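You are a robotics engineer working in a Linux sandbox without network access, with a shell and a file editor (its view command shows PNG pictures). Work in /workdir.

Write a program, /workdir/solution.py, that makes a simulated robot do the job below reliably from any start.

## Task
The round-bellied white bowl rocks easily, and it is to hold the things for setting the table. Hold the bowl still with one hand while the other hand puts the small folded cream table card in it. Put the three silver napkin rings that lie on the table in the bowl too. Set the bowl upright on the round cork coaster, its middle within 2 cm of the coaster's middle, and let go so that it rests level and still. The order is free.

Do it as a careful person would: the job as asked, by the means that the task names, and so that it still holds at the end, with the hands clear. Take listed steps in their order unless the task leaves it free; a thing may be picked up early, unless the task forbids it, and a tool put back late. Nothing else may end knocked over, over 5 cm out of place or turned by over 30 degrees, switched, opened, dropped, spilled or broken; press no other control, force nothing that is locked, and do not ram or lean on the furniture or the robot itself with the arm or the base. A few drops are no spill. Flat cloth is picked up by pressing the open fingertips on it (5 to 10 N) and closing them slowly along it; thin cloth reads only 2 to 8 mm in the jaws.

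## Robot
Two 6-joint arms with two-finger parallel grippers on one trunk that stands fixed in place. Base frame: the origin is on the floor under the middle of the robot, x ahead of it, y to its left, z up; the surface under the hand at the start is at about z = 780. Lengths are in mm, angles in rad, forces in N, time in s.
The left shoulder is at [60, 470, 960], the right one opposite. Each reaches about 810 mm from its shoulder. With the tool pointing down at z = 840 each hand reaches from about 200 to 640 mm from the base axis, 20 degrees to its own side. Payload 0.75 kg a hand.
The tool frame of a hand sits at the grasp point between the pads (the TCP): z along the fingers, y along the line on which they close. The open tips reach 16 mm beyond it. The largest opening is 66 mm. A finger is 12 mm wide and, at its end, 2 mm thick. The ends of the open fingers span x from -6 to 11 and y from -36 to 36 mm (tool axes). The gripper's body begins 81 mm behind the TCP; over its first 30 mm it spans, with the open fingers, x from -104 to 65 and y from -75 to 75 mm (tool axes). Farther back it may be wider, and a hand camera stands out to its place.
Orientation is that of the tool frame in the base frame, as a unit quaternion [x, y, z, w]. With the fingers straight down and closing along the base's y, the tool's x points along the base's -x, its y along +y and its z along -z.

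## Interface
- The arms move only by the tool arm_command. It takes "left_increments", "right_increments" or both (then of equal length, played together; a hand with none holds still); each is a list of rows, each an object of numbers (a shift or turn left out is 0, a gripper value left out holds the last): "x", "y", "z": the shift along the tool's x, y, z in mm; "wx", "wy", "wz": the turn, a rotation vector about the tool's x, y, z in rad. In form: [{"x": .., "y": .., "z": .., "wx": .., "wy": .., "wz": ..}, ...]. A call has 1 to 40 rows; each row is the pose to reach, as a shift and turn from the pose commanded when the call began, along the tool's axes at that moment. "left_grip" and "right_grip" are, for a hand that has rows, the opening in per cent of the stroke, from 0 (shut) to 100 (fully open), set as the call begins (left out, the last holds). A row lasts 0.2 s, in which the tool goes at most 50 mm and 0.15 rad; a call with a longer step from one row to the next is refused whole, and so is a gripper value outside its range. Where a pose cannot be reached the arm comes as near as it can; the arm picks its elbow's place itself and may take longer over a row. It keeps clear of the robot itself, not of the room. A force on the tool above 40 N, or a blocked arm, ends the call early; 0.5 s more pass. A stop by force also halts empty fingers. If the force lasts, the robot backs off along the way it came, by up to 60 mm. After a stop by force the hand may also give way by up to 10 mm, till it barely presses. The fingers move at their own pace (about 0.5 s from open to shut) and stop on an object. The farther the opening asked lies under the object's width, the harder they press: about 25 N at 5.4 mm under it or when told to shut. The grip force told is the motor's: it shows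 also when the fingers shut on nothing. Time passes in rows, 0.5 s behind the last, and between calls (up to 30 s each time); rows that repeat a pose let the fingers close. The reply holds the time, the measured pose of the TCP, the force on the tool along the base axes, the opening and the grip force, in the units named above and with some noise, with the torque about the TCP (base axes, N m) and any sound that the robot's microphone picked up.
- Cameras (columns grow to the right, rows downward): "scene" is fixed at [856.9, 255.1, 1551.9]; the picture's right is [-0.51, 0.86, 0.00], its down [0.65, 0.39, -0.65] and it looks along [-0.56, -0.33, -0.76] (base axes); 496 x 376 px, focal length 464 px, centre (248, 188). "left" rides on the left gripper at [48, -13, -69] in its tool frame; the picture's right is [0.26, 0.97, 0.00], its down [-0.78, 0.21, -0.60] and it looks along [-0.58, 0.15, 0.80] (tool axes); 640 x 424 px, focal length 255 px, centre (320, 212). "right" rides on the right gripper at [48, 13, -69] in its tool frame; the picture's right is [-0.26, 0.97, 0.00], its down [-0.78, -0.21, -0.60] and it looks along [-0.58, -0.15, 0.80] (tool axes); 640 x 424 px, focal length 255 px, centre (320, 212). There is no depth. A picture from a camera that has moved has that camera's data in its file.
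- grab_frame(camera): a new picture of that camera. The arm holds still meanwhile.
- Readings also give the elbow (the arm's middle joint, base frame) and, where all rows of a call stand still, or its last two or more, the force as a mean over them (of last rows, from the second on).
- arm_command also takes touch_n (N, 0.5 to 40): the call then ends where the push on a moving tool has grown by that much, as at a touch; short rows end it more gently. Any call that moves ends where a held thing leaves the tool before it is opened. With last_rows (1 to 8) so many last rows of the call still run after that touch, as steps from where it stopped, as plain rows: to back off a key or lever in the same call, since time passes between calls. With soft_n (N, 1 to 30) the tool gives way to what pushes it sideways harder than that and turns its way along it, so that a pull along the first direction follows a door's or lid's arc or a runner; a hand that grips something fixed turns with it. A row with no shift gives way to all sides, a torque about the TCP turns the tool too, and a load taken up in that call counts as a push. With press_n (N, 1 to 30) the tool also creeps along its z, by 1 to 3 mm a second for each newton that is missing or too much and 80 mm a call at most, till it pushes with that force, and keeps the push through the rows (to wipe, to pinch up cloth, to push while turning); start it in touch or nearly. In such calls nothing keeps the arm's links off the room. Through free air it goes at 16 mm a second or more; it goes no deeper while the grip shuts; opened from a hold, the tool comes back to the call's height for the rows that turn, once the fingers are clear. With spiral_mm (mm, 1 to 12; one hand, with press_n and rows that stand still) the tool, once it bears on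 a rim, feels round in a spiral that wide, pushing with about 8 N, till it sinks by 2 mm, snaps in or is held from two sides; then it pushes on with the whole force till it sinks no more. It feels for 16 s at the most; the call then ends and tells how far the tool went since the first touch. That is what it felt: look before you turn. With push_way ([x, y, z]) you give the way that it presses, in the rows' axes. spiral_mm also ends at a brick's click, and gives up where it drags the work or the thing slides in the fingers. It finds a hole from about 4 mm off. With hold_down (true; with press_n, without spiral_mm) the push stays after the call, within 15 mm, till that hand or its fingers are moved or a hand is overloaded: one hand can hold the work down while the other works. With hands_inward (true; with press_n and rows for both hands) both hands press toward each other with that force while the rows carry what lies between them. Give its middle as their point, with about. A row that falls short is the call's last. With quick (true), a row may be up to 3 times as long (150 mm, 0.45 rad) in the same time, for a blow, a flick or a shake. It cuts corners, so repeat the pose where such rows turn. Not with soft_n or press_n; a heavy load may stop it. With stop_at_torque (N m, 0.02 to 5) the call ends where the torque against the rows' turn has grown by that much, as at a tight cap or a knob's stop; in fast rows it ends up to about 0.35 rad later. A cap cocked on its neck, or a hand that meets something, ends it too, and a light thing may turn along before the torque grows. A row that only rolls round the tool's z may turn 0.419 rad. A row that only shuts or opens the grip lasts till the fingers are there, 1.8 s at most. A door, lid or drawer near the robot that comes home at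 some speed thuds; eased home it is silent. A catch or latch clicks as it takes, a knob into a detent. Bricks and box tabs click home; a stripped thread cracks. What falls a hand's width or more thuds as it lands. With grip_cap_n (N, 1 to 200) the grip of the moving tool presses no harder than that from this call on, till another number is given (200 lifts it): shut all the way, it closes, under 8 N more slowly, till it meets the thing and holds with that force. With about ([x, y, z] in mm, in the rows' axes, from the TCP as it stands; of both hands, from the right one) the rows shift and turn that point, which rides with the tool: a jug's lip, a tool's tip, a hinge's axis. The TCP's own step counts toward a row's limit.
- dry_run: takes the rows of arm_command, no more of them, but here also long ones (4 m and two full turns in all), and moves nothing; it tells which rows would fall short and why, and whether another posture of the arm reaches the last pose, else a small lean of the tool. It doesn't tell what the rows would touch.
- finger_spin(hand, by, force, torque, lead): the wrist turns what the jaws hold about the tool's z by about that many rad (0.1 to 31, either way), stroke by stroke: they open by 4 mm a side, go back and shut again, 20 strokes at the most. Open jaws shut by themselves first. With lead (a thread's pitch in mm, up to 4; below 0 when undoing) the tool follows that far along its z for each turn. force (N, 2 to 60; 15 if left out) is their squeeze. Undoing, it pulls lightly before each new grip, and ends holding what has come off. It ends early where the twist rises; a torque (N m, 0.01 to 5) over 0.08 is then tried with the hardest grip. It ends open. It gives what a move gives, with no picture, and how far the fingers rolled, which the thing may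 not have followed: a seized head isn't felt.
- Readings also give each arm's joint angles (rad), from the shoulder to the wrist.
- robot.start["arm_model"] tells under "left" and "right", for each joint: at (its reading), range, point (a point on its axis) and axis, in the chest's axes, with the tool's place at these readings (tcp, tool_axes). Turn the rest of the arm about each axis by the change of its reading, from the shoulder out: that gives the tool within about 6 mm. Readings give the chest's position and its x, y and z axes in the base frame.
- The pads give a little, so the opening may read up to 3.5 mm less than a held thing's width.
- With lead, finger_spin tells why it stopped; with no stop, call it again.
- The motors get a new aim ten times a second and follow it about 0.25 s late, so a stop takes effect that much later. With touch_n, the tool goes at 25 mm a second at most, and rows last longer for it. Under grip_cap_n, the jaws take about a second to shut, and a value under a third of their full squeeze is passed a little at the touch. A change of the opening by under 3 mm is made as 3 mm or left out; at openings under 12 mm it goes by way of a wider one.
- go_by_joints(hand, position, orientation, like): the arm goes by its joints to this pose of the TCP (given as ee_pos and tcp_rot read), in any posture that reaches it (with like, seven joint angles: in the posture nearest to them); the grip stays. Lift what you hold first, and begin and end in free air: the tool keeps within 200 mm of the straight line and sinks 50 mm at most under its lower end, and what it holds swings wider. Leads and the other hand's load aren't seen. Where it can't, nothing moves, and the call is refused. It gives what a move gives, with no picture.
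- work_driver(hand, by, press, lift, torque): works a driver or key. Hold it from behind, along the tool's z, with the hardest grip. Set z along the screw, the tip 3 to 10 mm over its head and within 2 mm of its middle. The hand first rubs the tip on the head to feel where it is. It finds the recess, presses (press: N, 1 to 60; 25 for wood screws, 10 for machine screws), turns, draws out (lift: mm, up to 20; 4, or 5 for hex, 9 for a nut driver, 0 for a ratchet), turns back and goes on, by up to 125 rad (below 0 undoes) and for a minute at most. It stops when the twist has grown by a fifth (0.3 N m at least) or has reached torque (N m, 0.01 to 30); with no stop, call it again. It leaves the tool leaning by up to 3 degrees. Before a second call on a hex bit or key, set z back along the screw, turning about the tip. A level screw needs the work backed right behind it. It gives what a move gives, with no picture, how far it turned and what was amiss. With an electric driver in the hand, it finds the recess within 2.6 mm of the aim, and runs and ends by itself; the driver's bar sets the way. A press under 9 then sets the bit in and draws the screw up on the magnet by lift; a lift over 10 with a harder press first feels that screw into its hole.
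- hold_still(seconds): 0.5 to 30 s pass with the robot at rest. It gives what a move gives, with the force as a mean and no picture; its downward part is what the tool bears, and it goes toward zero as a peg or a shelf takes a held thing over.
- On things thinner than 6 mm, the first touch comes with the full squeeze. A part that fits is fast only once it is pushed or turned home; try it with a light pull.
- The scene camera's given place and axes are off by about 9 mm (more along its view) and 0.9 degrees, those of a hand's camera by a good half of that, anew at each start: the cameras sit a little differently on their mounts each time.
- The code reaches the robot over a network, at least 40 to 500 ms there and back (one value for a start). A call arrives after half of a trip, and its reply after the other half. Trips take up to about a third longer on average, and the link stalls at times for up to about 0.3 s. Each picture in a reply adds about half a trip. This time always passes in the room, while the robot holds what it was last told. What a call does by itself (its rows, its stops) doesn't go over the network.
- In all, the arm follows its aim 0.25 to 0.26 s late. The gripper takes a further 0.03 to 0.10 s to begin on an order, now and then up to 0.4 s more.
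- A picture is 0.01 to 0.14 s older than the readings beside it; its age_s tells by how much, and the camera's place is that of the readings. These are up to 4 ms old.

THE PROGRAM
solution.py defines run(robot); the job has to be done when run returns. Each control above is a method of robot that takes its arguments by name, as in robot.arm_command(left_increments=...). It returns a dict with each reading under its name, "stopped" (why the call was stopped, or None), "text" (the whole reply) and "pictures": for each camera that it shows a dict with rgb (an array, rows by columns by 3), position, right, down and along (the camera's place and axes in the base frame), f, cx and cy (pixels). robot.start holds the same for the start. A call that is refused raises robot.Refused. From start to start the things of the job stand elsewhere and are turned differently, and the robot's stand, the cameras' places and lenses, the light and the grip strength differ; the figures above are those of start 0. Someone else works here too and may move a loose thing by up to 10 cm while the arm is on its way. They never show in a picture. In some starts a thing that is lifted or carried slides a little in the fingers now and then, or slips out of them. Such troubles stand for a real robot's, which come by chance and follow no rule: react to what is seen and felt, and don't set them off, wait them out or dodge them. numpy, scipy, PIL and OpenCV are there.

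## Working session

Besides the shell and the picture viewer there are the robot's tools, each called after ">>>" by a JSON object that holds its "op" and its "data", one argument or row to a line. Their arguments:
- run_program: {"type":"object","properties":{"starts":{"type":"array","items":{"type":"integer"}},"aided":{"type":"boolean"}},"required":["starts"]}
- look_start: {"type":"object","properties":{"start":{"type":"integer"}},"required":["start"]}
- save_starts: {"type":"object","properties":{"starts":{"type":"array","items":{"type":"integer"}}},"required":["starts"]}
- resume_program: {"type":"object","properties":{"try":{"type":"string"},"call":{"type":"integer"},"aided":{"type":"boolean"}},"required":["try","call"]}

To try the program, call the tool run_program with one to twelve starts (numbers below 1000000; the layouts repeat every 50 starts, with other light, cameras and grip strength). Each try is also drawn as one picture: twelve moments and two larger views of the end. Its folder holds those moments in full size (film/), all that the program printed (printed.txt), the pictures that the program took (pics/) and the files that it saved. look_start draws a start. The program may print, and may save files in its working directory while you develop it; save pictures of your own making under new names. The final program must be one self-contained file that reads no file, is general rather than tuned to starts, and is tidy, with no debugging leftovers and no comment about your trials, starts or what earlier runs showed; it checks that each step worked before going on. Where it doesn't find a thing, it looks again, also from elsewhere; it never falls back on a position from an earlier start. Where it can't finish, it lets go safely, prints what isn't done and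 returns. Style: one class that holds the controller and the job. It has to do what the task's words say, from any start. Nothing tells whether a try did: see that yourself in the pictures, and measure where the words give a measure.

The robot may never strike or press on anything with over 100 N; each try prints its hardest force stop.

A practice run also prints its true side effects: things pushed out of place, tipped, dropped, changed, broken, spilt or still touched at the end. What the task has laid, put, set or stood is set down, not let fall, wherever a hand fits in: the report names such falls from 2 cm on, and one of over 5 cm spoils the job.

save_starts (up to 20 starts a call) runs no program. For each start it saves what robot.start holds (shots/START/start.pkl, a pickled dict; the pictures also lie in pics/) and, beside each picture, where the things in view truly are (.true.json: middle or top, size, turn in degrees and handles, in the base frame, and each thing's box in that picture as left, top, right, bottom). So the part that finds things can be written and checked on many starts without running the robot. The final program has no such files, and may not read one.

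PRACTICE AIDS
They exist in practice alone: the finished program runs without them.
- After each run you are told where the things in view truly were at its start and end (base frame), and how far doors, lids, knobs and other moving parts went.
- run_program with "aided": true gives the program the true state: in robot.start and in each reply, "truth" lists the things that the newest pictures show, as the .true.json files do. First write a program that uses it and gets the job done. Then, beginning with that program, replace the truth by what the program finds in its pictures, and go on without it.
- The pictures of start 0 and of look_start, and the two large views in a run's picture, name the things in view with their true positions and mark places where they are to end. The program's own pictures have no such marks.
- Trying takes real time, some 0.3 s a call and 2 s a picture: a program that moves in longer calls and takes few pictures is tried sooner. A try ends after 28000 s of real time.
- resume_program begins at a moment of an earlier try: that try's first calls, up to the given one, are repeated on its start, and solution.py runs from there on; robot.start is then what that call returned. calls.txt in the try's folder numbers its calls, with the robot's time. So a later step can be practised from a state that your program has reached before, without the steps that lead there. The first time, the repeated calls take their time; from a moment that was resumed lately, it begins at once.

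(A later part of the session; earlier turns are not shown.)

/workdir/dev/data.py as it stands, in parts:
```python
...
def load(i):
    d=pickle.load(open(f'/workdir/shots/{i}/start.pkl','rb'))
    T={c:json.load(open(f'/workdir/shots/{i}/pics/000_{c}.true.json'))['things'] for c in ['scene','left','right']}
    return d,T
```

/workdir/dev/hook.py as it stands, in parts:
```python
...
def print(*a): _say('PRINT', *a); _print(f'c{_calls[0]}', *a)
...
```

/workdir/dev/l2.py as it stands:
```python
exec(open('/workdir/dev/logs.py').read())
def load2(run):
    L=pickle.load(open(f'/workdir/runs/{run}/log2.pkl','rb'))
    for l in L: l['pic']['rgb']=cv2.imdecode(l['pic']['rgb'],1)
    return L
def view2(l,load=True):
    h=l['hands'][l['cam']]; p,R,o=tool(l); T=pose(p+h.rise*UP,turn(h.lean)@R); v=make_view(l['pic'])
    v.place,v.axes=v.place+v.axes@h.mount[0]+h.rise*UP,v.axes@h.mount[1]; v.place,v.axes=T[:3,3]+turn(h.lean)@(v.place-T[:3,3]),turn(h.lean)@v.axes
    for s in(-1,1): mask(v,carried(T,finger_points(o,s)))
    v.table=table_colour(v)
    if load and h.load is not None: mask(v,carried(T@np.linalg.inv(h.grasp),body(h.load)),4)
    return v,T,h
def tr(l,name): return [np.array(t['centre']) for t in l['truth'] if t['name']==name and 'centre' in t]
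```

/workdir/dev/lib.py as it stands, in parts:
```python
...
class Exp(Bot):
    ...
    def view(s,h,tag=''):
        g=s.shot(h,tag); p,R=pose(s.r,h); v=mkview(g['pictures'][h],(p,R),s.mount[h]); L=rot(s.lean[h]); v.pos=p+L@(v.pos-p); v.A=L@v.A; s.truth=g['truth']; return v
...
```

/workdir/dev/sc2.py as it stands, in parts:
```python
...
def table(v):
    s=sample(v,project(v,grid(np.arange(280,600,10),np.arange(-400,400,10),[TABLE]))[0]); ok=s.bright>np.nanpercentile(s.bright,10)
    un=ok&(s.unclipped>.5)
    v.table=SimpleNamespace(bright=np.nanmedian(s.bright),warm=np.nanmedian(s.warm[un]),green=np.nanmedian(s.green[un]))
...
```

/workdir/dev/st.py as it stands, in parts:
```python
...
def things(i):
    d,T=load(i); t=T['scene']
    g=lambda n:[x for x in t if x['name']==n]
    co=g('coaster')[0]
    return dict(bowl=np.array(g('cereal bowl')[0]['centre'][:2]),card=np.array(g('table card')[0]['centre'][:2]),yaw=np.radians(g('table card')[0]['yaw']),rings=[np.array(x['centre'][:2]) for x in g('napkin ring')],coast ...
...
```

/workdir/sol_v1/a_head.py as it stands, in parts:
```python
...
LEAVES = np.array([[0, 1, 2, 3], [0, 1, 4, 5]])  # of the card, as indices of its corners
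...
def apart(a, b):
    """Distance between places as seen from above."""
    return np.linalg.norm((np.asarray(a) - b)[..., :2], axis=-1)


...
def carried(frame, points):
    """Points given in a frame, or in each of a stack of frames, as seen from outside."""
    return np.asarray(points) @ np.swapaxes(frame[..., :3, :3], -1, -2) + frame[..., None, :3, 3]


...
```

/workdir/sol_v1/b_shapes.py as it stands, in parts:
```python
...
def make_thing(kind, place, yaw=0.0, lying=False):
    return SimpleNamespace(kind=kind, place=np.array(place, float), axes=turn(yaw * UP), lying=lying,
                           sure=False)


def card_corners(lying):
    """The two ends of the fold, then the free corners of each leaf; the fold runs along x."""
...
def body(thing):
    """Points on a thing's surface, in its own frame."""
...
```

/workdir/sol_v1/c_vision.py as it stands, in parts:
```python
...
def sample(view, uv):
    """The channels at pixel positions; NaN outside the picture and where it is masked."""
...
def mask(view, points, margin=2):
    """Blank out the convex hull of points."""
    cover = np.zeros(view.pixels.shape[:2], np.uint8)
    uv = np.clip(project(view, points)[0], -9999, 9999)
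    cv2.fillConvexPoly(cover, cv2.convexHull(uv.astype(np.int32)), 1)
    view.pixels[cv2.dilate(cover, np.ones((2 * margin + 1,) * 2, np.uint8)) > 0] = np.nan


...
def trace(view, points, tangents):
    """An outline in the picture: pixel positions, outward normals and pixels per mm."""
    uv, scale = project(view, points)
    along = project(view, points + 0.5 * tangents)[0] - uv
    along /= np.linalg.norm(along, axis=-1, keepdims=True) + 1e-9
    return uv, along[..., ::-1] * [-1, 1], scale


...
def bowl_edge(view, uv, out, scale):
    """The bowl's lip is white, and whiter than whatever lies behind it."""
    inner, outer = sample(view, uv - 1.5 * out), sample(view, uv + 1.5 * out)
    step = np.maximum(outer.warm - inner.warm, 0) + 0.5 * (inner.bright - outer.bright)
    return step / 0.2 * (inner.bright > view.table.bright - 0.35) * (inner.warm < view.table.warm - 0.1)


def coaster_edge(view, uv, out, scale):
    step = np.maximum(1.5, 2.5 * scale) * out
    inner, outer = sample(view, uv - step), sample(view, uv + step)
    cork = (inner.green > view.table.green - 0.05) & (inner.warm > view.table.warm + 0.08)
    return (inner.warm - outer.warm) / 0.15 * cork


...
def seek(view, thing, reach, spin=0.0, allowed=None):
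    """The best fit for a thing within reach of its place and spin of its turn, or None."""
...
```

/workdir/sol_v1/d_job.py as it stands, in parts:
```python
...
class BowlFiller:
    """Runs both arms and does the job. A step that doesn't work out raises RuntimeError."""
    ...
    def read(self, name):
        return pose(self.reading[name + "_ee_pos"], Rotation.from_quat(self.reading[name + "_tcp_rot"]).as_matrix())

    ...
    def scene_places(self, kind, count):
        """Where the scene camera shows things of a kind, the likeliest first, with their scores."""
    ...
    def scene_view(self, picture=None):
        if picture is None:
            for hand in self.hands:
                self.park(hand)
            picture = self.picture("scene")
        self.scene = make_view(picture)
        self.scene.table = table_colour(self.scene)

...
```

View /workdir/dev/m.png

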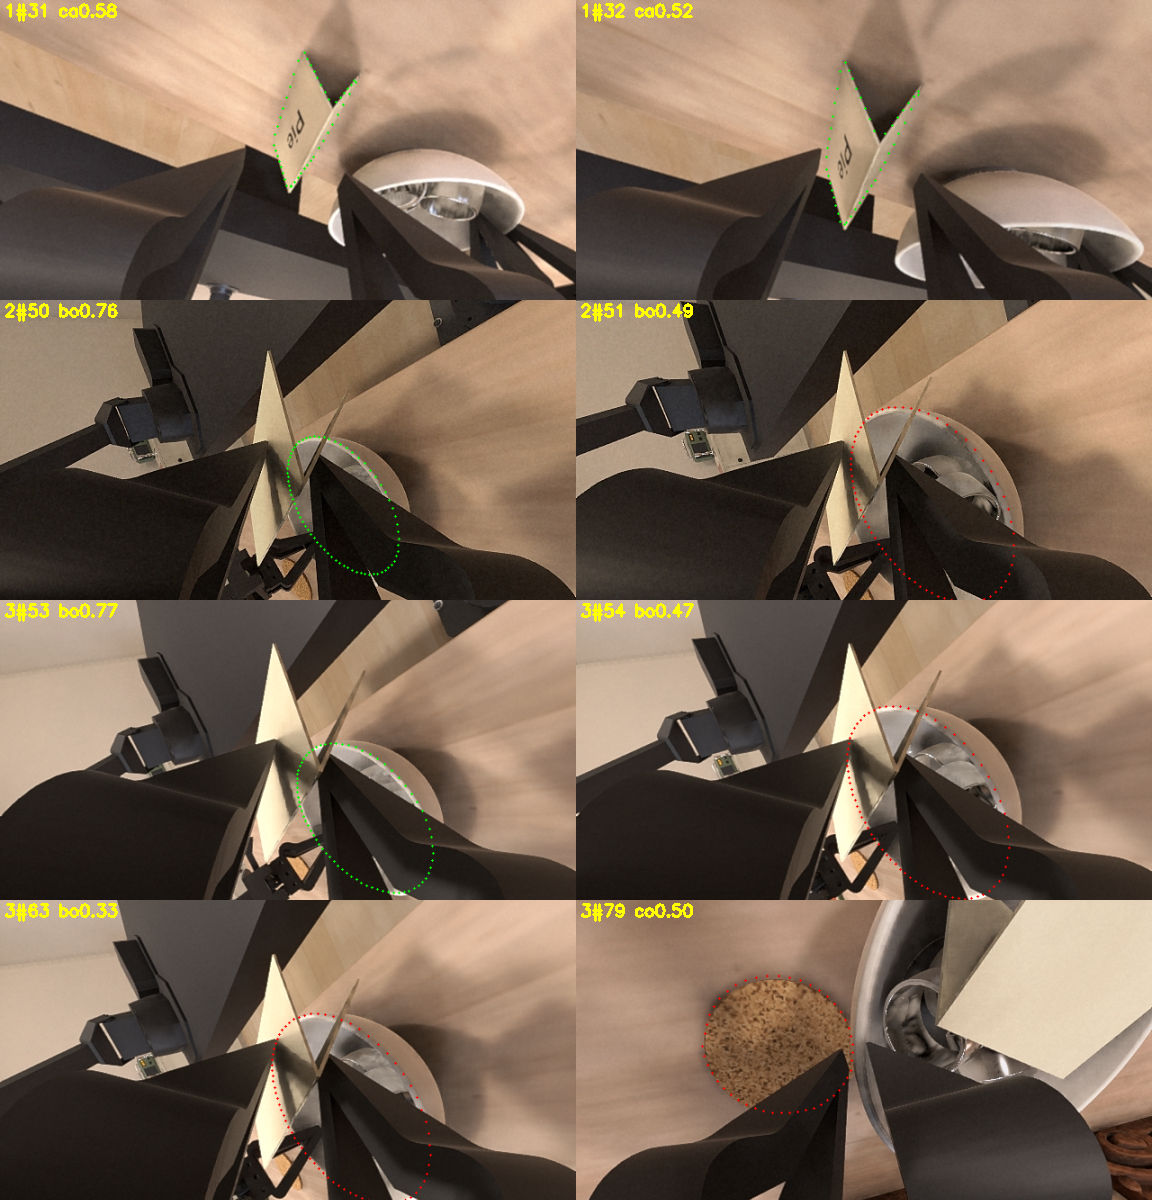

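```bash
cd /workdir; python - <<'E'
s=open('sol/c_vision.py').read()
s=s.replace("(inner.bright > view.table.bright - 0.35)","(inner.bright > view.table.bright - 0.9)")
s=s.replace('''    step = np.maximum(1.5, 2.5 * scale) * out
    inner, outer = sample(view, uv - step), sample(view, uv + step)
    cork = (inner.green > view.table.green - 0.05) & (inner.warm > view.table.warm + 0.08)
    return (inner.warm - outer.warm) / 0.15 * cork
''','''    """Cork is more orange than the table all the way in, and speckled."""
    step = np.maximum(1.5, 1.5 * scale) * out
    inner, outer = ([sample(view, uv + side * k * step) for k in (1, 2, 3)] for side in (-1, 1))
    rise = np.min([pixel.warm for pixel in inner], 0) - np.max([pixel.warm for pixel in outer], 0)
    rise = 0.5 * rise + 0.5 * (inner[0].warm - outer[0].warm)
    return rise / 0.13 * (inner[1].green > view.table.green - 0.05) * (inner[1].warm > view.table.warm + 0.08)
''')
open('sol/c_vision.py','w').write(s)
E
cat > dev/t6.py <<'E'
# re-run the logged local fits with the present code
exec(open('/workdir/dev/l2.py').read())
import re
res={}
for d in sorted(glob.glob('/workdir/runs/'+sys.argv[1])):
    run=os.path.basename(d); L=load2(run); tx=open(d+'/trace.txt').read()
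    for i,k,reach,q,sn,pl,dl in re.findall(r'seek #(\d+) (\w+) (\d+) q([\d.]+) s([\d.]+) \[(.*?)\] d \[(.*?)\]',tx):
        if k not in sys.argv[2] or int(reach)==45: continue
        l=L[int(i)]; v,T,h=view2(l,False); p=np.fromstring(pl,sep=' ')-np.fromstring(dl,sep=' ')
        if h.load is not None:
            for part in (card_corners(False)[LEAVES] if h.load.kind=='card' else [body(h.load)]): mask(v,carried(T@np.linalg.inv(h.grasp),part),4)
        f=seek(v,make_thing(k,p),int(reach)); res.setdefault((k,int(reach),h.load and h.load.kind),[]).append((round(f.quality,2),float(q),round(f.seen,2),run[9:]+'#'+i))
for k,r in res.items(): r.sort(); print(k,len(r),'med',r[len(r)//2][0],[tuple(map(lambda x:x if isinstance(x,str) else float(x),x)) for x in r[:4]])
E
python dev/t6.py '020*' bowl,coaster; cat > dev/t7.py <<'E'
exec(open('/workdir/dev/logs.py').read())
exec(open('/workdir/sol/d_job.py').read())
from data import load
from st import things
res={k:[] for k in sys.argv[1].split(',')}
for i in list(range(40))+list(range(50,90)):
    d,T=load(i); t=things(i); j=BowlFiller.__new__(BowlFiller); j.scene_view(d['pictures']['scene']); j.bowl=make_thing('bowl',j.scene_places('bowl',1)[0][0])
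    for k in res:
        tr=t['rings'] if k=='ring' else [t[k]]; pk=j.scene_places(k,len(tr)+2)
        res[k].append((i,min(max([0]+[s for c,s in pk if apart(c[:2],x)<62]) for x in tr),max([0]+[s for c,s in pk if min(apart(c[:2],x) for x in tr)>=62])))
for k,r in res.items():
    r=np.array(r); print(k,'true',np.percentile(r[:,1],[0,5,50]).round(2).tolist(),'false',np.percentile(r[:,2],[50,95,100]).round(2).tolist(),'beaten',[(int(a),round(b,2),round(c,2)) for a,b,c in r.tolist() if b<c])
E
python dev/t7.py bowl,coaster,ring,card
```

```text
('bowl', 135, None) 9 med 1.0 [(0.98, 0.98, 0.93, '3#76'), (0.99, 0.99, 0.92, '3#57'), (1.0, 1.0, 0.61, '2#23'), (1.0, 1.0, 0.9, '2#2')]
('coaster', 135, None) 5 med 1.0 [(0.81, 0.77, 1.0, '3#82'), (0.98, 0.92, 1.0, '3#3'), (1.0, 0.85, 1.0, '2#3'), (1.0, 0.92, 1.0, '1#3')]
('bowl', 35, None) 16 med 1.0 [(0.88, 0.94, 0.47, '2#55'), (0.94, 0.94, 0.47, '2#21'), (0.97, 1.0, 0.49, '2#24'), (1.0, 1.0, 0.46, '0#33')]
('bowl', 15, None) 16 med 1.0 [(0.04, 0.04, 0.38, '2#22'), (0.92, 0.88, 0.36, '2#25'), (0.96, 0.96, 0.35, '2#56'), (0.98, 0.98, 0.38, '3#84')]
('bowl', 35, 'ring') 12 med 1.0 [(0.89, 0.89, 0.74, '1#13'), (0.92, 0.92, 0.4, '1#25'), (0.94, 0.94, 0.38, '0#29'), (0.97, 0.97, 0.71, '3#29')]
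('bowl', 15, 'ring') 12 med 0.94 [(0.6, 0.58, 0.74, '1#14'), (0.87, 0.88, 0.32, '1#26'), (0.91, 0.91, 0.67, '0#22'), (0.94, 0.94, 0.28, '3#38')]
('bowl', 40, 'card') 7 med 0.74 [(0.6100000143051147, 0.63, 0.19, '3#62'), (0.6600000262260437, 0.66, 0.22, '3#71'), (0.71, 0.71, 0.25, '1#42'), (0.74, 0.76, 0.26, '2#50')]
('bowl', 15, 'card') 11 med 0.7 [(0.36, 0.33, 0.29, '3#63'), (0.45, 0.47, 0.28, '3#54'), (0.5, 0.54, 0.28, '3#72'), (0.53, 0.49, 0.33, '2#51')]
('coaster', 35, 'bowl') 5 med 0.83 [(0.74, 0.65, 0.48, '3#85'), (0.79, 0.62, 0.6, '2#64'), (0.83, 0.5, 0.5, '3#79'), (0.83, 0.67, 0.6, '1#47')]
bowl true [0.54, 0.67, 0.95] false [0.21, 0.42, 0.48] beaten []
coaster true [0.78, 0.95, 1.0] false [0.3, 0.4, 0.46] beaten []
ring true [0.0, 0.68, 0.82] false [0.49, 0.63, 0.76] beaten [(76, 0.0, 0.68)]
card true [0.0, 0.53, 0.71] false [0.5, 0.67, 0.72] beaten [(2, 0.66, 0.68), (3, 0.53, 0.72), (7, 0.49, 0.5), (17, 0.0, 0.7), (37, 0.57, 0.64), (67, 0.64, 0.65)]
```

```bash
cd /workdir; cat build.sh; wc -l sol/*.py; cat sol/a_head.py sol/b_shapes.py
```

```text
#!/bin/bash
# build.sh [final | extra.py]
cd /workdir; cat sol/[a-d]_*.py > solution.py
if [ "$1" != final ]; then
python - >> solution.py <<'P'
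import re
s=open('/workdir/sol/d_job.py').read()
names=[n for n in re.findall(r'    def (\w+)',s) if n in 'look_round find take lift let_go set_down put_aside clear_away bring_bowl put_ring put_card set_on_coaster free_hands verify inspect take_lying_card'.split()]
print(f'\nHOOKED = {names}\nMAIN = lambda j: j.run()')
P
cat dev/hook.py >> solution.py; [ -n "$1" ] && cat $1 >> solution.py
fi
python -c "import ast;ast.parse(open('/workdir/solution.py').read())"
  134 sol/a_head.py
   97 sol/b_shapes.py
  226 sol/c_vision.py
  533 sol/d_job.py
  990 total
"""Fill the white bowl with three napkin rings and the table card, and set it on the coaster.

Lengths are in mm and angles in rad. The scene camera tells roughly where things are; each grasp
and set-down is aimed by fitting the thing's outline in the picture of the hand that does it.
"""
from types import SimpleNamespace

import cv2
import numpy as np
from scipy.spatial.transform import Rotation

UP = np.array([0.0, 0.0, 1.0])
FLAT = np.array([1.0, 1.0, 0.0])
DEG = np.pi / 180
TABLE = 780.0
SHOULDER = {"left": np.array([60.0, 470.0, 960.0]), "right": np.array([60.0, -470.0, 960.0])}
WRIST = 200.0  # from the wrist's centre to the TCP
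PAD_X, TIP_Z = 2.5, 16.0  # middle of the pads and end of the fingers, in the tool frame

# A thing's place is the middle of its foot.
RING_RADIUS, RING_HEIGHT = 23.0, 28.0
CARD_LENGTH, CARD_WIDTH, CARD_HEIGHT = 90.0, 46.0, 55.0
LEAVES = np.array([[0, 1, 2, 3], [0, 1, 4, 5]])  # of the card, as indices of its corners
BOWL_RADIUS, BOWL_HEIGHT, BOWL_FLOOR = 75.0, 68.0, 8.0
BOWL_PROFILE = (32, 0), (57, 20), (68, 40), (75, 68)  # radius and height
COASTER_RADIUS, COASTER_HEIGHT = 50.0, 6.0
PLATFORM_EDGE, PLATFORM_TOP = 195.0, 855.0  # the robot's stand
DECOR_EDGE, DECOR_TOP = 640.0, 990.0  # tall things stand along the back of the table
TABLE_CORNERS = (205.0, -580.0), (700.0, 480.0)  # where things are looked for

EASY_REACH, FULL_REACH = 560.0, 588.0  # of the wrist, from the shoulder
ROLL_LIMIT = 2.4
SAG = 16.0  # how far a hand may hang under its command

# Per kind of thing: the grip's opening on the way in and to let go (per cent), what it reads when
# it holds (mm), and the lift for carrying.
HANDLING = {
    "ring": SimpleNamespace(wide=100, loose=80, holding=(36, 50), lift=35),
    "card": SimpleNamespace(wide=70, loose=55, holding=(9, 32), lift=35),
    "bowl": SimpleNamespace(wide=55, loose=42, holding=(5, 17), lift=42),
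}
CONVINCING = {"ring": 0.56, "card": 0.52, "bowl": 0.5, "coaster": 0.5}  # least quality of a fit
# Where the rings go: bearing from the held side of the bowl, radius, and height of the underside.
# One stands on the floor; two lean on the opposite wall, which leaves a hollow for the card.
RING_SLOTS = (-90 * DEG, 11, BOWL_FLOOR + 3), (136 * DEG, 36, 38), (40 * DEG, 36, 38)
# The card's way in under the holding hand: distance before the bowl's middle, height, and how far
# round the bowl is looked for ahead of that move.
CARD_WAY = (62, 118, 40), (30, 113, 15), (8, 92, 15), (0, 76, 0)


# ---------------------------------------------------------------- geometry

def turn(vector):
    return Rotation.from_rotvec(vector).as_matrix()


def turn_of(matrix):
    return Rotation.from_matrix(matrix).as_rotvec()


def heading(angle):
    return np.stack([np.cos(angle), np.sin(angle), 0.0 * angle], -1)


def bearing(vector):
    return np.arctan2(vector[..., 1], vector[..., 0])


def wrap(angle):
    return (angle + np.pi) % (2 * np.pi) - np.pi


def apart(a, b):
    """Distance between places as seen from above."""
    return np.linalg.norm((np.asarray(a) - b)[..., :2], axis=-1)


def leaning(towards, angle):
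    """The turn that leans an upright thing by angle towards a bearing."""
    return turn(angle * np.cross(UP, heading(towards)))


def pointing_down(yaw):
    """Tool axes with the fingers down; the hand's camera looks ahead along yaw."""
    return turn(np.multiply.outer(yaw, UP)) @ np.diag([-1.0, 1.0, -1.0])


def lean_and_yaw(axes):
    """Split tool axes into a level turn and the yaw of pointing_down."""
    across = np.cross(-UP, axes[..., 2])
    lean = across / np.sinc(np.arccos(np.clip(-axes[..., 2:, 2], -1, 1)) / np.pi)
    return lean, bearing(-(turn(-lean) @ axes)[..., 0])


def pose(place, axes):
    """A place and axes as a 4 x 4 matrix, or a stack of them."""
    place, axes = np.asarray(place, float), np.asarray(axes, float)
    matrix = np.zeros(np.broadcast_shapes(place.shape[:-1], axes.shape[:-2]) + (4, 4))
    matrix[..., :3, 3], matrix[..., :3, :3], matrix[..., 3, 3] = place, axes, 1
    return matrix


def shifted(frame, by):
    return pose(frame[..., :3, 3] + by, frame[..., :3, :3])


def backed(frame, by):
    """A tool pose drawn back along the fingers."""
    return shifted(frame, -by * frame[..., :3, 2])


def carried(frame, points):
    """Points given in a frame, or in each of a stack of frames, as seen from outside."""
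    return np.asarray(points) @ np.swapaxes(frame[..., :3, :3], -1, -2) + frame[..., None, :3, 3]


def grid(xs, ys, zs):
    return np.stack(np.meshgrid(xs, ys, zs, indexing="ij"), -1).reshape(-1, 3).astype(float)


def patch(centre, reach, step, heights=(0,)):
    """Places on a grid round centre."""
    span = np.arange(-(reach // step), reach // step + 1) * step
    offsets = grid(span, span, heights)
    return centre + offsets[apart(offsets, 0) <= reach]


def circle(radius, height, count=72):
    """Points and tangents of a level circle."""
    angles = np.arange(count) * 2 * np.pi / count
    cos, sin, zero = np.cos(angles), np.sin(angles), np.zeros(count)
    return np.c_[radius * cos, radius * sin, zero + height], np.c_[-sin, cos, zero]




# ---------------------------------------------------------------- shapes

def make_thing(kind, place, yaw=0.0, lying=False):
    return SimpleNamespace(kind=kind, place=np.array(place, float), axes=turn(yaw * UP), lying=lying,
                           sure=False)


def card_corners(lying):
    """The two ends of the fold, then the free corners of each leaf; the fold runs along x."""
    x, y = CARD_LENGTH / 2, CARD_WIDTH / 2
    corners = np.array([[-x, 0, CARD_HEIGHT], [x, 0, CARD_HEIGHT],
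                        [x, y, 0], [-x, y, 0], [x, -y, 0], [-x, -y, 0]])
    if lying:
        corners = corners @ turn([np.pi / 2 + np.arctan2(y, CARD_HEIGHT), 0, 0]).T
        corners -= [0, corners[:, 1].min() / 2 + corners[:, 1].max() / 2, corners[:, 2].min()]
    return corners


def body(thing):
    """Points on a thing's surface, in its own frame."""
    if thing.kind == "card":
        corners = card_corners(thing.lying)
        return np.vstack([corners * [share, 1, 1] for share in (1, 0.5, 0)])
    profile = {"bowl": BOWL_PROFILE, "coaster": ((COASTER_RADIUS, 0), (COASTER_RADIUS, COASTER_HEIGHT)),
               "ring": ((RING_RADIUS, 0), (RING_RADIUS, RING_HEIGHT))}[thing.kind]
    points = np.vstack([circle(radius, height, 16)[0] for radius, height in profile])
    if thing.lying:
        points = (points - RING_HEIGHT / 2 * UP)[:, [2, 0, 1]] + RING_RADIUS * UP
    return points


def gap(thing, points):
    """How far points are from the box or cylinder round a thing."""
    local, shape = (points - thing.place) @ thing.axes, body(thing)
    if thing.kind == "card" or thing.lying:
        beyond = abs(local) - abs(shape).max(0)
    else:
        beyond = np.stack([apart(local, 0) - apart(shape, 0).max(), local[..., 2] - shape[:, 2].max()], -1)
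    return np.linalg.norm(np.maximum(beyond, 0), axis=-1)


def finger_points(opening, side):
    """Corners of a finger's cross-sections from its tip to the rail, in the tool frame."""
    return np.array([[x, side * (opening / 2 + y), TIP_Z - d] for d in (0, 15, 30, 45, 60, 86)
                     for x in (8.3 + 0.21 * d, -1.4 - 0.35 * d) for y in (0.07 * d, min(2.2 + 0.42 * d, 30))])


def hand_points(opening):
    """Points on a hand's surface, in the tool frame."""
    rail = grid([-33, 0, 33], np.arange(-75, 76, 25), [-70, -100])
    camera = grid([45, 66], [-32, 0, 32], [-62, -82])
    motor = grid([-104, -77, -50], [-22, 22], [-92, -140])
    wrist = grid([-35, 35], [-40, 40], [-160, -230])
    return np.vstack([finger_points(opening, -1), finger_points(opening, 1), rail, camera, motor, wrist])


def finger_outline(opening):
    """The edges of both fingertips as the hand's camera sees them, in the tool frame."""
    points, tangents = [], []
    for side in (-1, 1):
        y = side * (opening / 2 + 0.1)
        for start, way, steps, sense in (
                ([8.34, y + 2.2 * side, 15.84], [0.208, 0.419 * side, -1], range(3, 31, 3), side),
                ([8.34, y, 15.84], [-1, 0, 0], (3, 5, 7), -side),
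                ([-1.41, y, 15.84], [-0.349, 0.094 * side, -1], range(3, 31, 3), -side)):
            points += [start + step * np.array(way) for step in steps]
            tangents += [sense * np.array(way)] * len(steps)
    return np.array(points), np.array(tangents)


def moved(thing, place=None, axes=None):
    """A copy of a thing with another place or turn."""
    return SimpleNamespace(kind=thing.kind, lying=thing.lying, place=thing.place if place is None else place,
                           axes=thing.axes if axes is None else axes)


def frame_of(thing):
    return pose(thing.place, thing.axes)


def grips(thing):
    """The tool poses in which a thing can be taken, in its own frame, and what speaks against each."""
    if thing.kind == "bowl":
        sides = np.arange(-180, 180, 10) * DEG
        axes = pointing_down(sides + np.pi / 2) @ turn([-14 * DEG, 0, 0])
        rim = (BOWL_RADIUS - 2) * heading(sides) + (BOWL_HEIGHT - 1) * UP
        return pose(rim - axes @ [PAD_X, 0, TIP_Z - 26], axes), np.zeros(len(sides))
    if thing.kind == "card":
        yaw, side = grid([0, 180], range(-10, 11, 5), [0]).T[:2] * DEG
        axes = pointing_down(yaw) @ turn([0, -20 * DEG, 0]) @ turn(np.outer(side, [1, 0, 0]))
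        return pose((CARD_HEIGHT - 12) * UP - 20 * heading(yaw), axes), abs(side) / DEG
    yaws = (0, 180) if thing.lying else range(0, 360, 15)
    yaw, pitch, side = grid(yaws, range(0, 46, 5), (-8, 0, 8)).T * DEG
    axes = pointing_down(yaw) @ turn(np.c_[side, -pitch, 0 * yaw])
    return pose(21 * UP - axes @ [PAD_X, 0, TIP_Z - 7], axes), (0.4 * pitch + abs(side)) / DEG
```

```bash
cd /workdir; cat sol/c_vision.py
```

```text
# ---------------------------------------------------------------- pictures

def make_view(picture):
    """A picture's camera with three channels: brightness, red over blue, and green tinge."""
    rgb = np.asarray(picture["rgb"], np.float32)
    red, green, blue = np.log(cv2.GaussianBlur(rgb, (0, 0), 0.7) + 10).transpose(2, 0, 1)
    tinge = cv2.GaussianBlur(green - 0.6 * red - 0.4 * blue, (0, 0), 1.0)
    return SimpleNamespace(
        place=np.array(picture["position"], float),
        axes=np.array([picture["right"], picture["down"], picture["along"]], float).T,
        focal=picture["f"], centre=np.array([picture["cx"], picture["cy"]]),
        pixels=np.dstack([(red + green + blue) / 3, red - blue, tinge,
                          cv2.dilate(rgb[..., 0], np.ones((3, 3))) < 252]).astype(np.float32))


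def project(view, points):
    """Pixel positions of points, and the pixels per mm there."""
    local = (points - view.place) @ view.axes
    scale = view.focal / np.maximum(local[..., 2:], 1.0)
    return local[..., :2] * scale + view.centre, scale


def sample(view, uv):
    """The channels at pixel positions; NaN outside the picture and where it is masked."""
    flat = np.clip(uv, -9, 9999).astype(np.float32).reshape(-1, uv.shape[-2], 2)
    parts = [cv2.remap(view.pixels, flat[i:i + 30000], None, cv2.INTER_LINEAR,
                       borderValue=(np.nan,) * 4) for i in range(0, len(flat), 30000)]
    values = np.concatenate(parts).reshape(uv.shape[:-1] + (4,))
    return SimpleNamespace(bright=values[..., 0], warm=values[..., 1], green=values[..., 2],
                           unclipped=values[..., 3])


def mask(view, points, margin=2):
    """Blank out the convex hull of points."""
    cover = np.zeros(view.pixels.shape[:2], np.uint8)
    uv = np.clip(project(view, points)[0], -9999, 9999)
    cv2.fillConvexPoly(cover, cv2.convexHull(uv.astype(np.int32)), 1)
    view.pixels[cv2.dilate(cover, np.ones((2 * margin + 1,) * 2, np.uint8)) > 0] = np.nan


def table_colour(view):
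    """The channels' usual values on the bare table."""
    top = sample(view, project(view, grid(np.arange(270, 600, 8), np.arange(-440, 440, 8), [TABLE]))[0])
    wood = top.warm > np.nanpercentile(top.warm, 70) - 0.15
    clear = wood & (top.unclipped >= np.percentile(top.unclipped[wood], 95))
    return SimpleNamespace(bright=np.median(top.bright[wood]), warm=np.median(top.warm[clear]),
                           green=np.median(top.green[clear]))


def trace(view, points, tangents):
    """An outline in the picture: pixel positions, outward normals and pixels per mm."""
    uv, scale = project(view, points)
    along = project(view, points + 0.5 * tangents)[0] - uv
    along /= np.linalg.norm(along, axis=-1, keepdims=True) + 1e-9
    return uv, along[..., ::-1] * [-1, 1], scale


# Each of these tells how well a pixel fits a thing's outline: 1 or more is a clear fit.

def finger_edge(view, uv, out, scale):
    return (sample(view, uv - 1.2 * out).bright - sample(view, uv + 1.2 * out).bright) / 0.4


def ring_edge(view, uv, out, scale):
    """The ring's polished lip is a thin colourless line between reflections of the table."""
    step = np.maximum(2.0, 1.7 * scale) * out
    inner, a, b, c, outer = (sample(view, uv + k * step) for k in (-1, -0.3, 0, 0.3, 1))
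    return (np.minimum(inner.warm, outer.warm) - (a.warm + 2 * b.warm + c.warm) / 4) / 0.08


def far_ring_edge(view, uv, out, scale):
    """From afar a ring is a dark hole with a lighter lip."""
    inner, lip, outer = (sample(view, uv + k * scale * out) for k in (-7, 0, 12))
    dark = (np.minimum(lip.bright, outer.bright + 0.15) - inner.bright) / 0.25
    grey = (np.minimum(inner.warm, outer.warm + 0.03) - lip.warm) / 0.08
    wood = (outer.green > view.table.green - 0.05) & (outer.bright > view.table.bright - 0.8)
    return (np.clip(dark, -1, 1) + np.clip(grey, -1, 1)) / 2 * wood


def bowl_edge(view, uv, out, scale):
    """The bowl's lip is white, and whiter than whatever lies behind it."""
    inner, outer = sample(view, uv - 1.5 * out), sample(view, uv + 1.5 * out)
    step = np.maximum(outer.warm - inner.warm, 0) + 0.5 * (inner.bright - outer.bright)
    return step / 0.2 * (inner.bright > view.table.bright - 0.9) * (inner.warm < view.table.warm - 0.1)


def coaster_edge(view, uv, out, scale):
    """Cork is more orange than the table all the way in, and speckled."""
    step = np.maximum(1.5, 1.5 * scale) * out
    inner, outer = ([sample(view, uv + side * k * step) for k in (1, 2, 3)] for side in (-1, 1))
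    rise = np.min([pixel.warm for pixel in inner], 0) - np.max([pixel.warm for pixel in outer], 0)
    rise = 0.5 * rise + 0.5 * (inner[0].warm - outer[0].warm)
    return rise / 0.13 * (inner[1].green > view.table.green - 0.05) * (inner[1].warm > view.table.warm + 0.08)


def card_edge(view, uv, out, scale):
    """The card is a shade greener than the table, and its edges are sharp."""
    inner, outer = sample(view, uv - 1.7 * out), sample(view, uv + 1.7 * out)
    behind = np.where(outer.unclipped > 0.5, outer.green, view.table.green)
    tinge = (inner.green - behind) / 0.04 * inner.unclipped
    sharp = (abs(inner.bright - outer.bright) + abs(inner.warm - outer.warm)) / 0.25
    return (0.7 * np.clip(tinge, 0, 2) + 0.5 * np.minimum(sharp, 1)) * like_paper(view, inner)


def like_paper(view, pixel):
    return ((pixel.green > view.table.green + 0.012) & (pixel.bright > view.table.bright - 0.8)
            & (pixel.warm < view.table.warm + 0.15))


def paper_near(view, places):
    """Whether there is any card colour at a card's height over each place."""
    core = places[:, None] + np.outer((25, 35, 45), UP)
    return like_paper(view, sample(view, project(view, core)[0])).any(1)


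def card_outline(view, place, corners, count=8):
    """The parts of the card's edges that have card on one side only in this view."""
    leaves = project(view, place + corners)[0].astype(np.float32)[LEAVES]

    def covered(pixel):
        return any(cv2.pointPolygonTest(leaf, tuple(pixel.tolist()), False) > 0 for leaf in leaves)

    points, tangents = [], []
    for a, b in (0, 1), (1, 2), (2, 3), (3, 0), (1, 4), (4, 5), (5, 0):
        along = (corners[b] - corners[a]) / np.linalg.norm(corners[b] - corners[a])
        line = corners[a] + np.linspace(0.1, 0.9, count)[:, None] * (corners[b] - corners[a])
        for point, pixel, out in zip(line, *trace(view, place + line, along)[:2]):
            side = covered(pixel - 2 * out) - covered(pixel + 2 * out)
            if side:
                points.append(point)
                tangents.append(side * along)
    return np.array(points).reshape(-1, 3), np.array(tangents).reshape(-1, 3)


def rate(view, outline, edge, places):
    """How much of an outline shows at each of the places (0 to 1)."""
    points, tangents = outline
    fits = edge(view, *trace(view, places[:, None] + points, tangents))
    seen = np.isfinite(fits).sum(1)
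    return np.clip(np.nan_to_num(fits), 0, 1).sum(1) / np.maximum(seen, 0.5 * len(points))




def peaks(places, scores, count, spacing):
    """Indices of the best places, no two of them nearer than spacing."""
    scores, best = scores.copy(), []
    while len(best) < count and scores.max() > 0:
        best.append(scores.argmax())
        scores[apart(places, places[best[-1]]) < spacing] = 0
    return best


def refine(view, outline, edge, place, start, slack):
    """Shift and turn an outline from start onto the picture's edges; slack is its spread about place.

    Gives the new place, the turn, the share of the outline seen and the share of that which fits.
    """
    points, tangents = outline
    middle = points.mean(0)
    change, slack = np.r_[start - place, 0, 0, 0], np.asarray(slack, float)

    def placed(by, local=points):
        return place + middle + by[:3] + (local - middle) @ turn(by[3:]).T

    for reach in (8, 6, 4, 3, 2):
        uv, out, scale = trace(view, placed(change), tangents @ turn(change[3:]).T)
        steps = np.arange(-reach, reach + 0.1, 0.5)
        fits = edge(view, uv[:, None] + steps[:, None] * out[:, None], out[:, None], scale[:, None])
        seen = np.isfinite(fits[:, len(steps) // 2])
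        fits = np.nan_to_num(fits, nan=-1)
        best = fits.argmax(1)
        found = (fits.max(1) > 0.3) & (best > 0) & (best < len(steps) - 1)
        goals = uv + steps[best, None] * out
        for _ in range(3):
            now = project(view, placed(change))[0]
            errors = ((goals - now) * out).sum(1)
            slopes = np.stack([((project(view, placed(change + nudge))[0] - now) * out).sum(1) / nudge.sum()
                               for nudge in np.diag([0.1] * 3 + [0.001] * 3)], 1)
            weights = found / (1 + (errors / max(0.8, reach / 4)) ** 2) ** 2
            change += np.linalg.solve(slopes.T @ (slopes * weights[:, None]) + np.diag(slack ** -2),
                                      slopes.T @ (weights * errors) - change / slack ** 2)
    good = np.clip(fits.max(1), 0, 1) * (found & (abs(errors) < 1.2))
    return SimpleNamespace(place=placed(change, np.zeros(3)), turn=turn(change[3:]), seen=seen.mean(),
                           quality=good.sum() / max(seen.sum(), 0.25 * len(seen)))


def outline_of(view, thing):
    """What to look for: a thing's outline about its place, and the test for its edge."""
    if thing.kind == "card":
        return card_outline(view, thing.place, card_corners(thing.lying) @ thing.axes.T), card_edge
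    if thing.kind == "bowl":
        return circle(BOWL_RADIUS - 0.5, BOWL_HEIGHT - 1), bowl_edge
    if thing.kind == "coaster":
        points, tangents = circle(COASTER_RADIUS, 0, 48)
        points[points @ (view.place - thing.place) < 0, 2] = COASTER_HEIGHT
        return (points, tangents), coaster_edge
    points, tangents = circle(RING_RADIUS - 2, RING_HEIGHT, 48)
    return (points @ thing.axes.T, tangents @ thing.axes.T), ring_edge


def seek(view, thing, reach, spin=0.0, allowed=None):
    """The best fit for a thing within reach of its place and spin of its turn, or None."""
    scale = project(view, thing.place + 30 * UP)[1][0]
    heights = (-18, -9, 0, 9, 18) if thing.kind == "bowl" and reach > 20 else (-8, 0, 8)
    places = patch(thing.place, reach, np.clip(1.6 / scale, 1.2, 3.0), heights)
    if allowed is not None:
        places = places[allowed(places)]
    if thing.kind == "card" and reach > 50 and len(places):
        places = places[paper_near(view, places)]
    if not len(places):
        return None
    turns = [turn(angle * UP) @ thing.axes for angle in np.linspace(-spin, spin, int(spin / (5 * DEG)) + 1)]
    scores = []
    for axes in turns:
        (points, tangents), edge = outline_of(view, moved(thing, axes=axes))
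        scores.append(rate(view, (points[::2], tangents[::2]), edge, places))
    scores, fits = np.array(scores), []
    tilt = 0.02 if thing.kind == "ring" or reach < 20 else 0.05
    slack = [reach / 3] * 2 + [min(reach / 3, 12), tilt, tilt, 0.1 if spin else 0.001]
    for i in peaks(places, scores.max(0), 4, 8):
        guess = moved(thing, places[i], turns[scores[:, i].argmax()])
        fit = refine(view, *outline_of(view, guess), thing.place, guess.place, slack)
        fit.axes = fit.turn @ guess.axes
        fits.append(fit)
    return max(fits, key=lambda fit: fit.quality * min(fit.seen + 0.3, 1), default=None)
```

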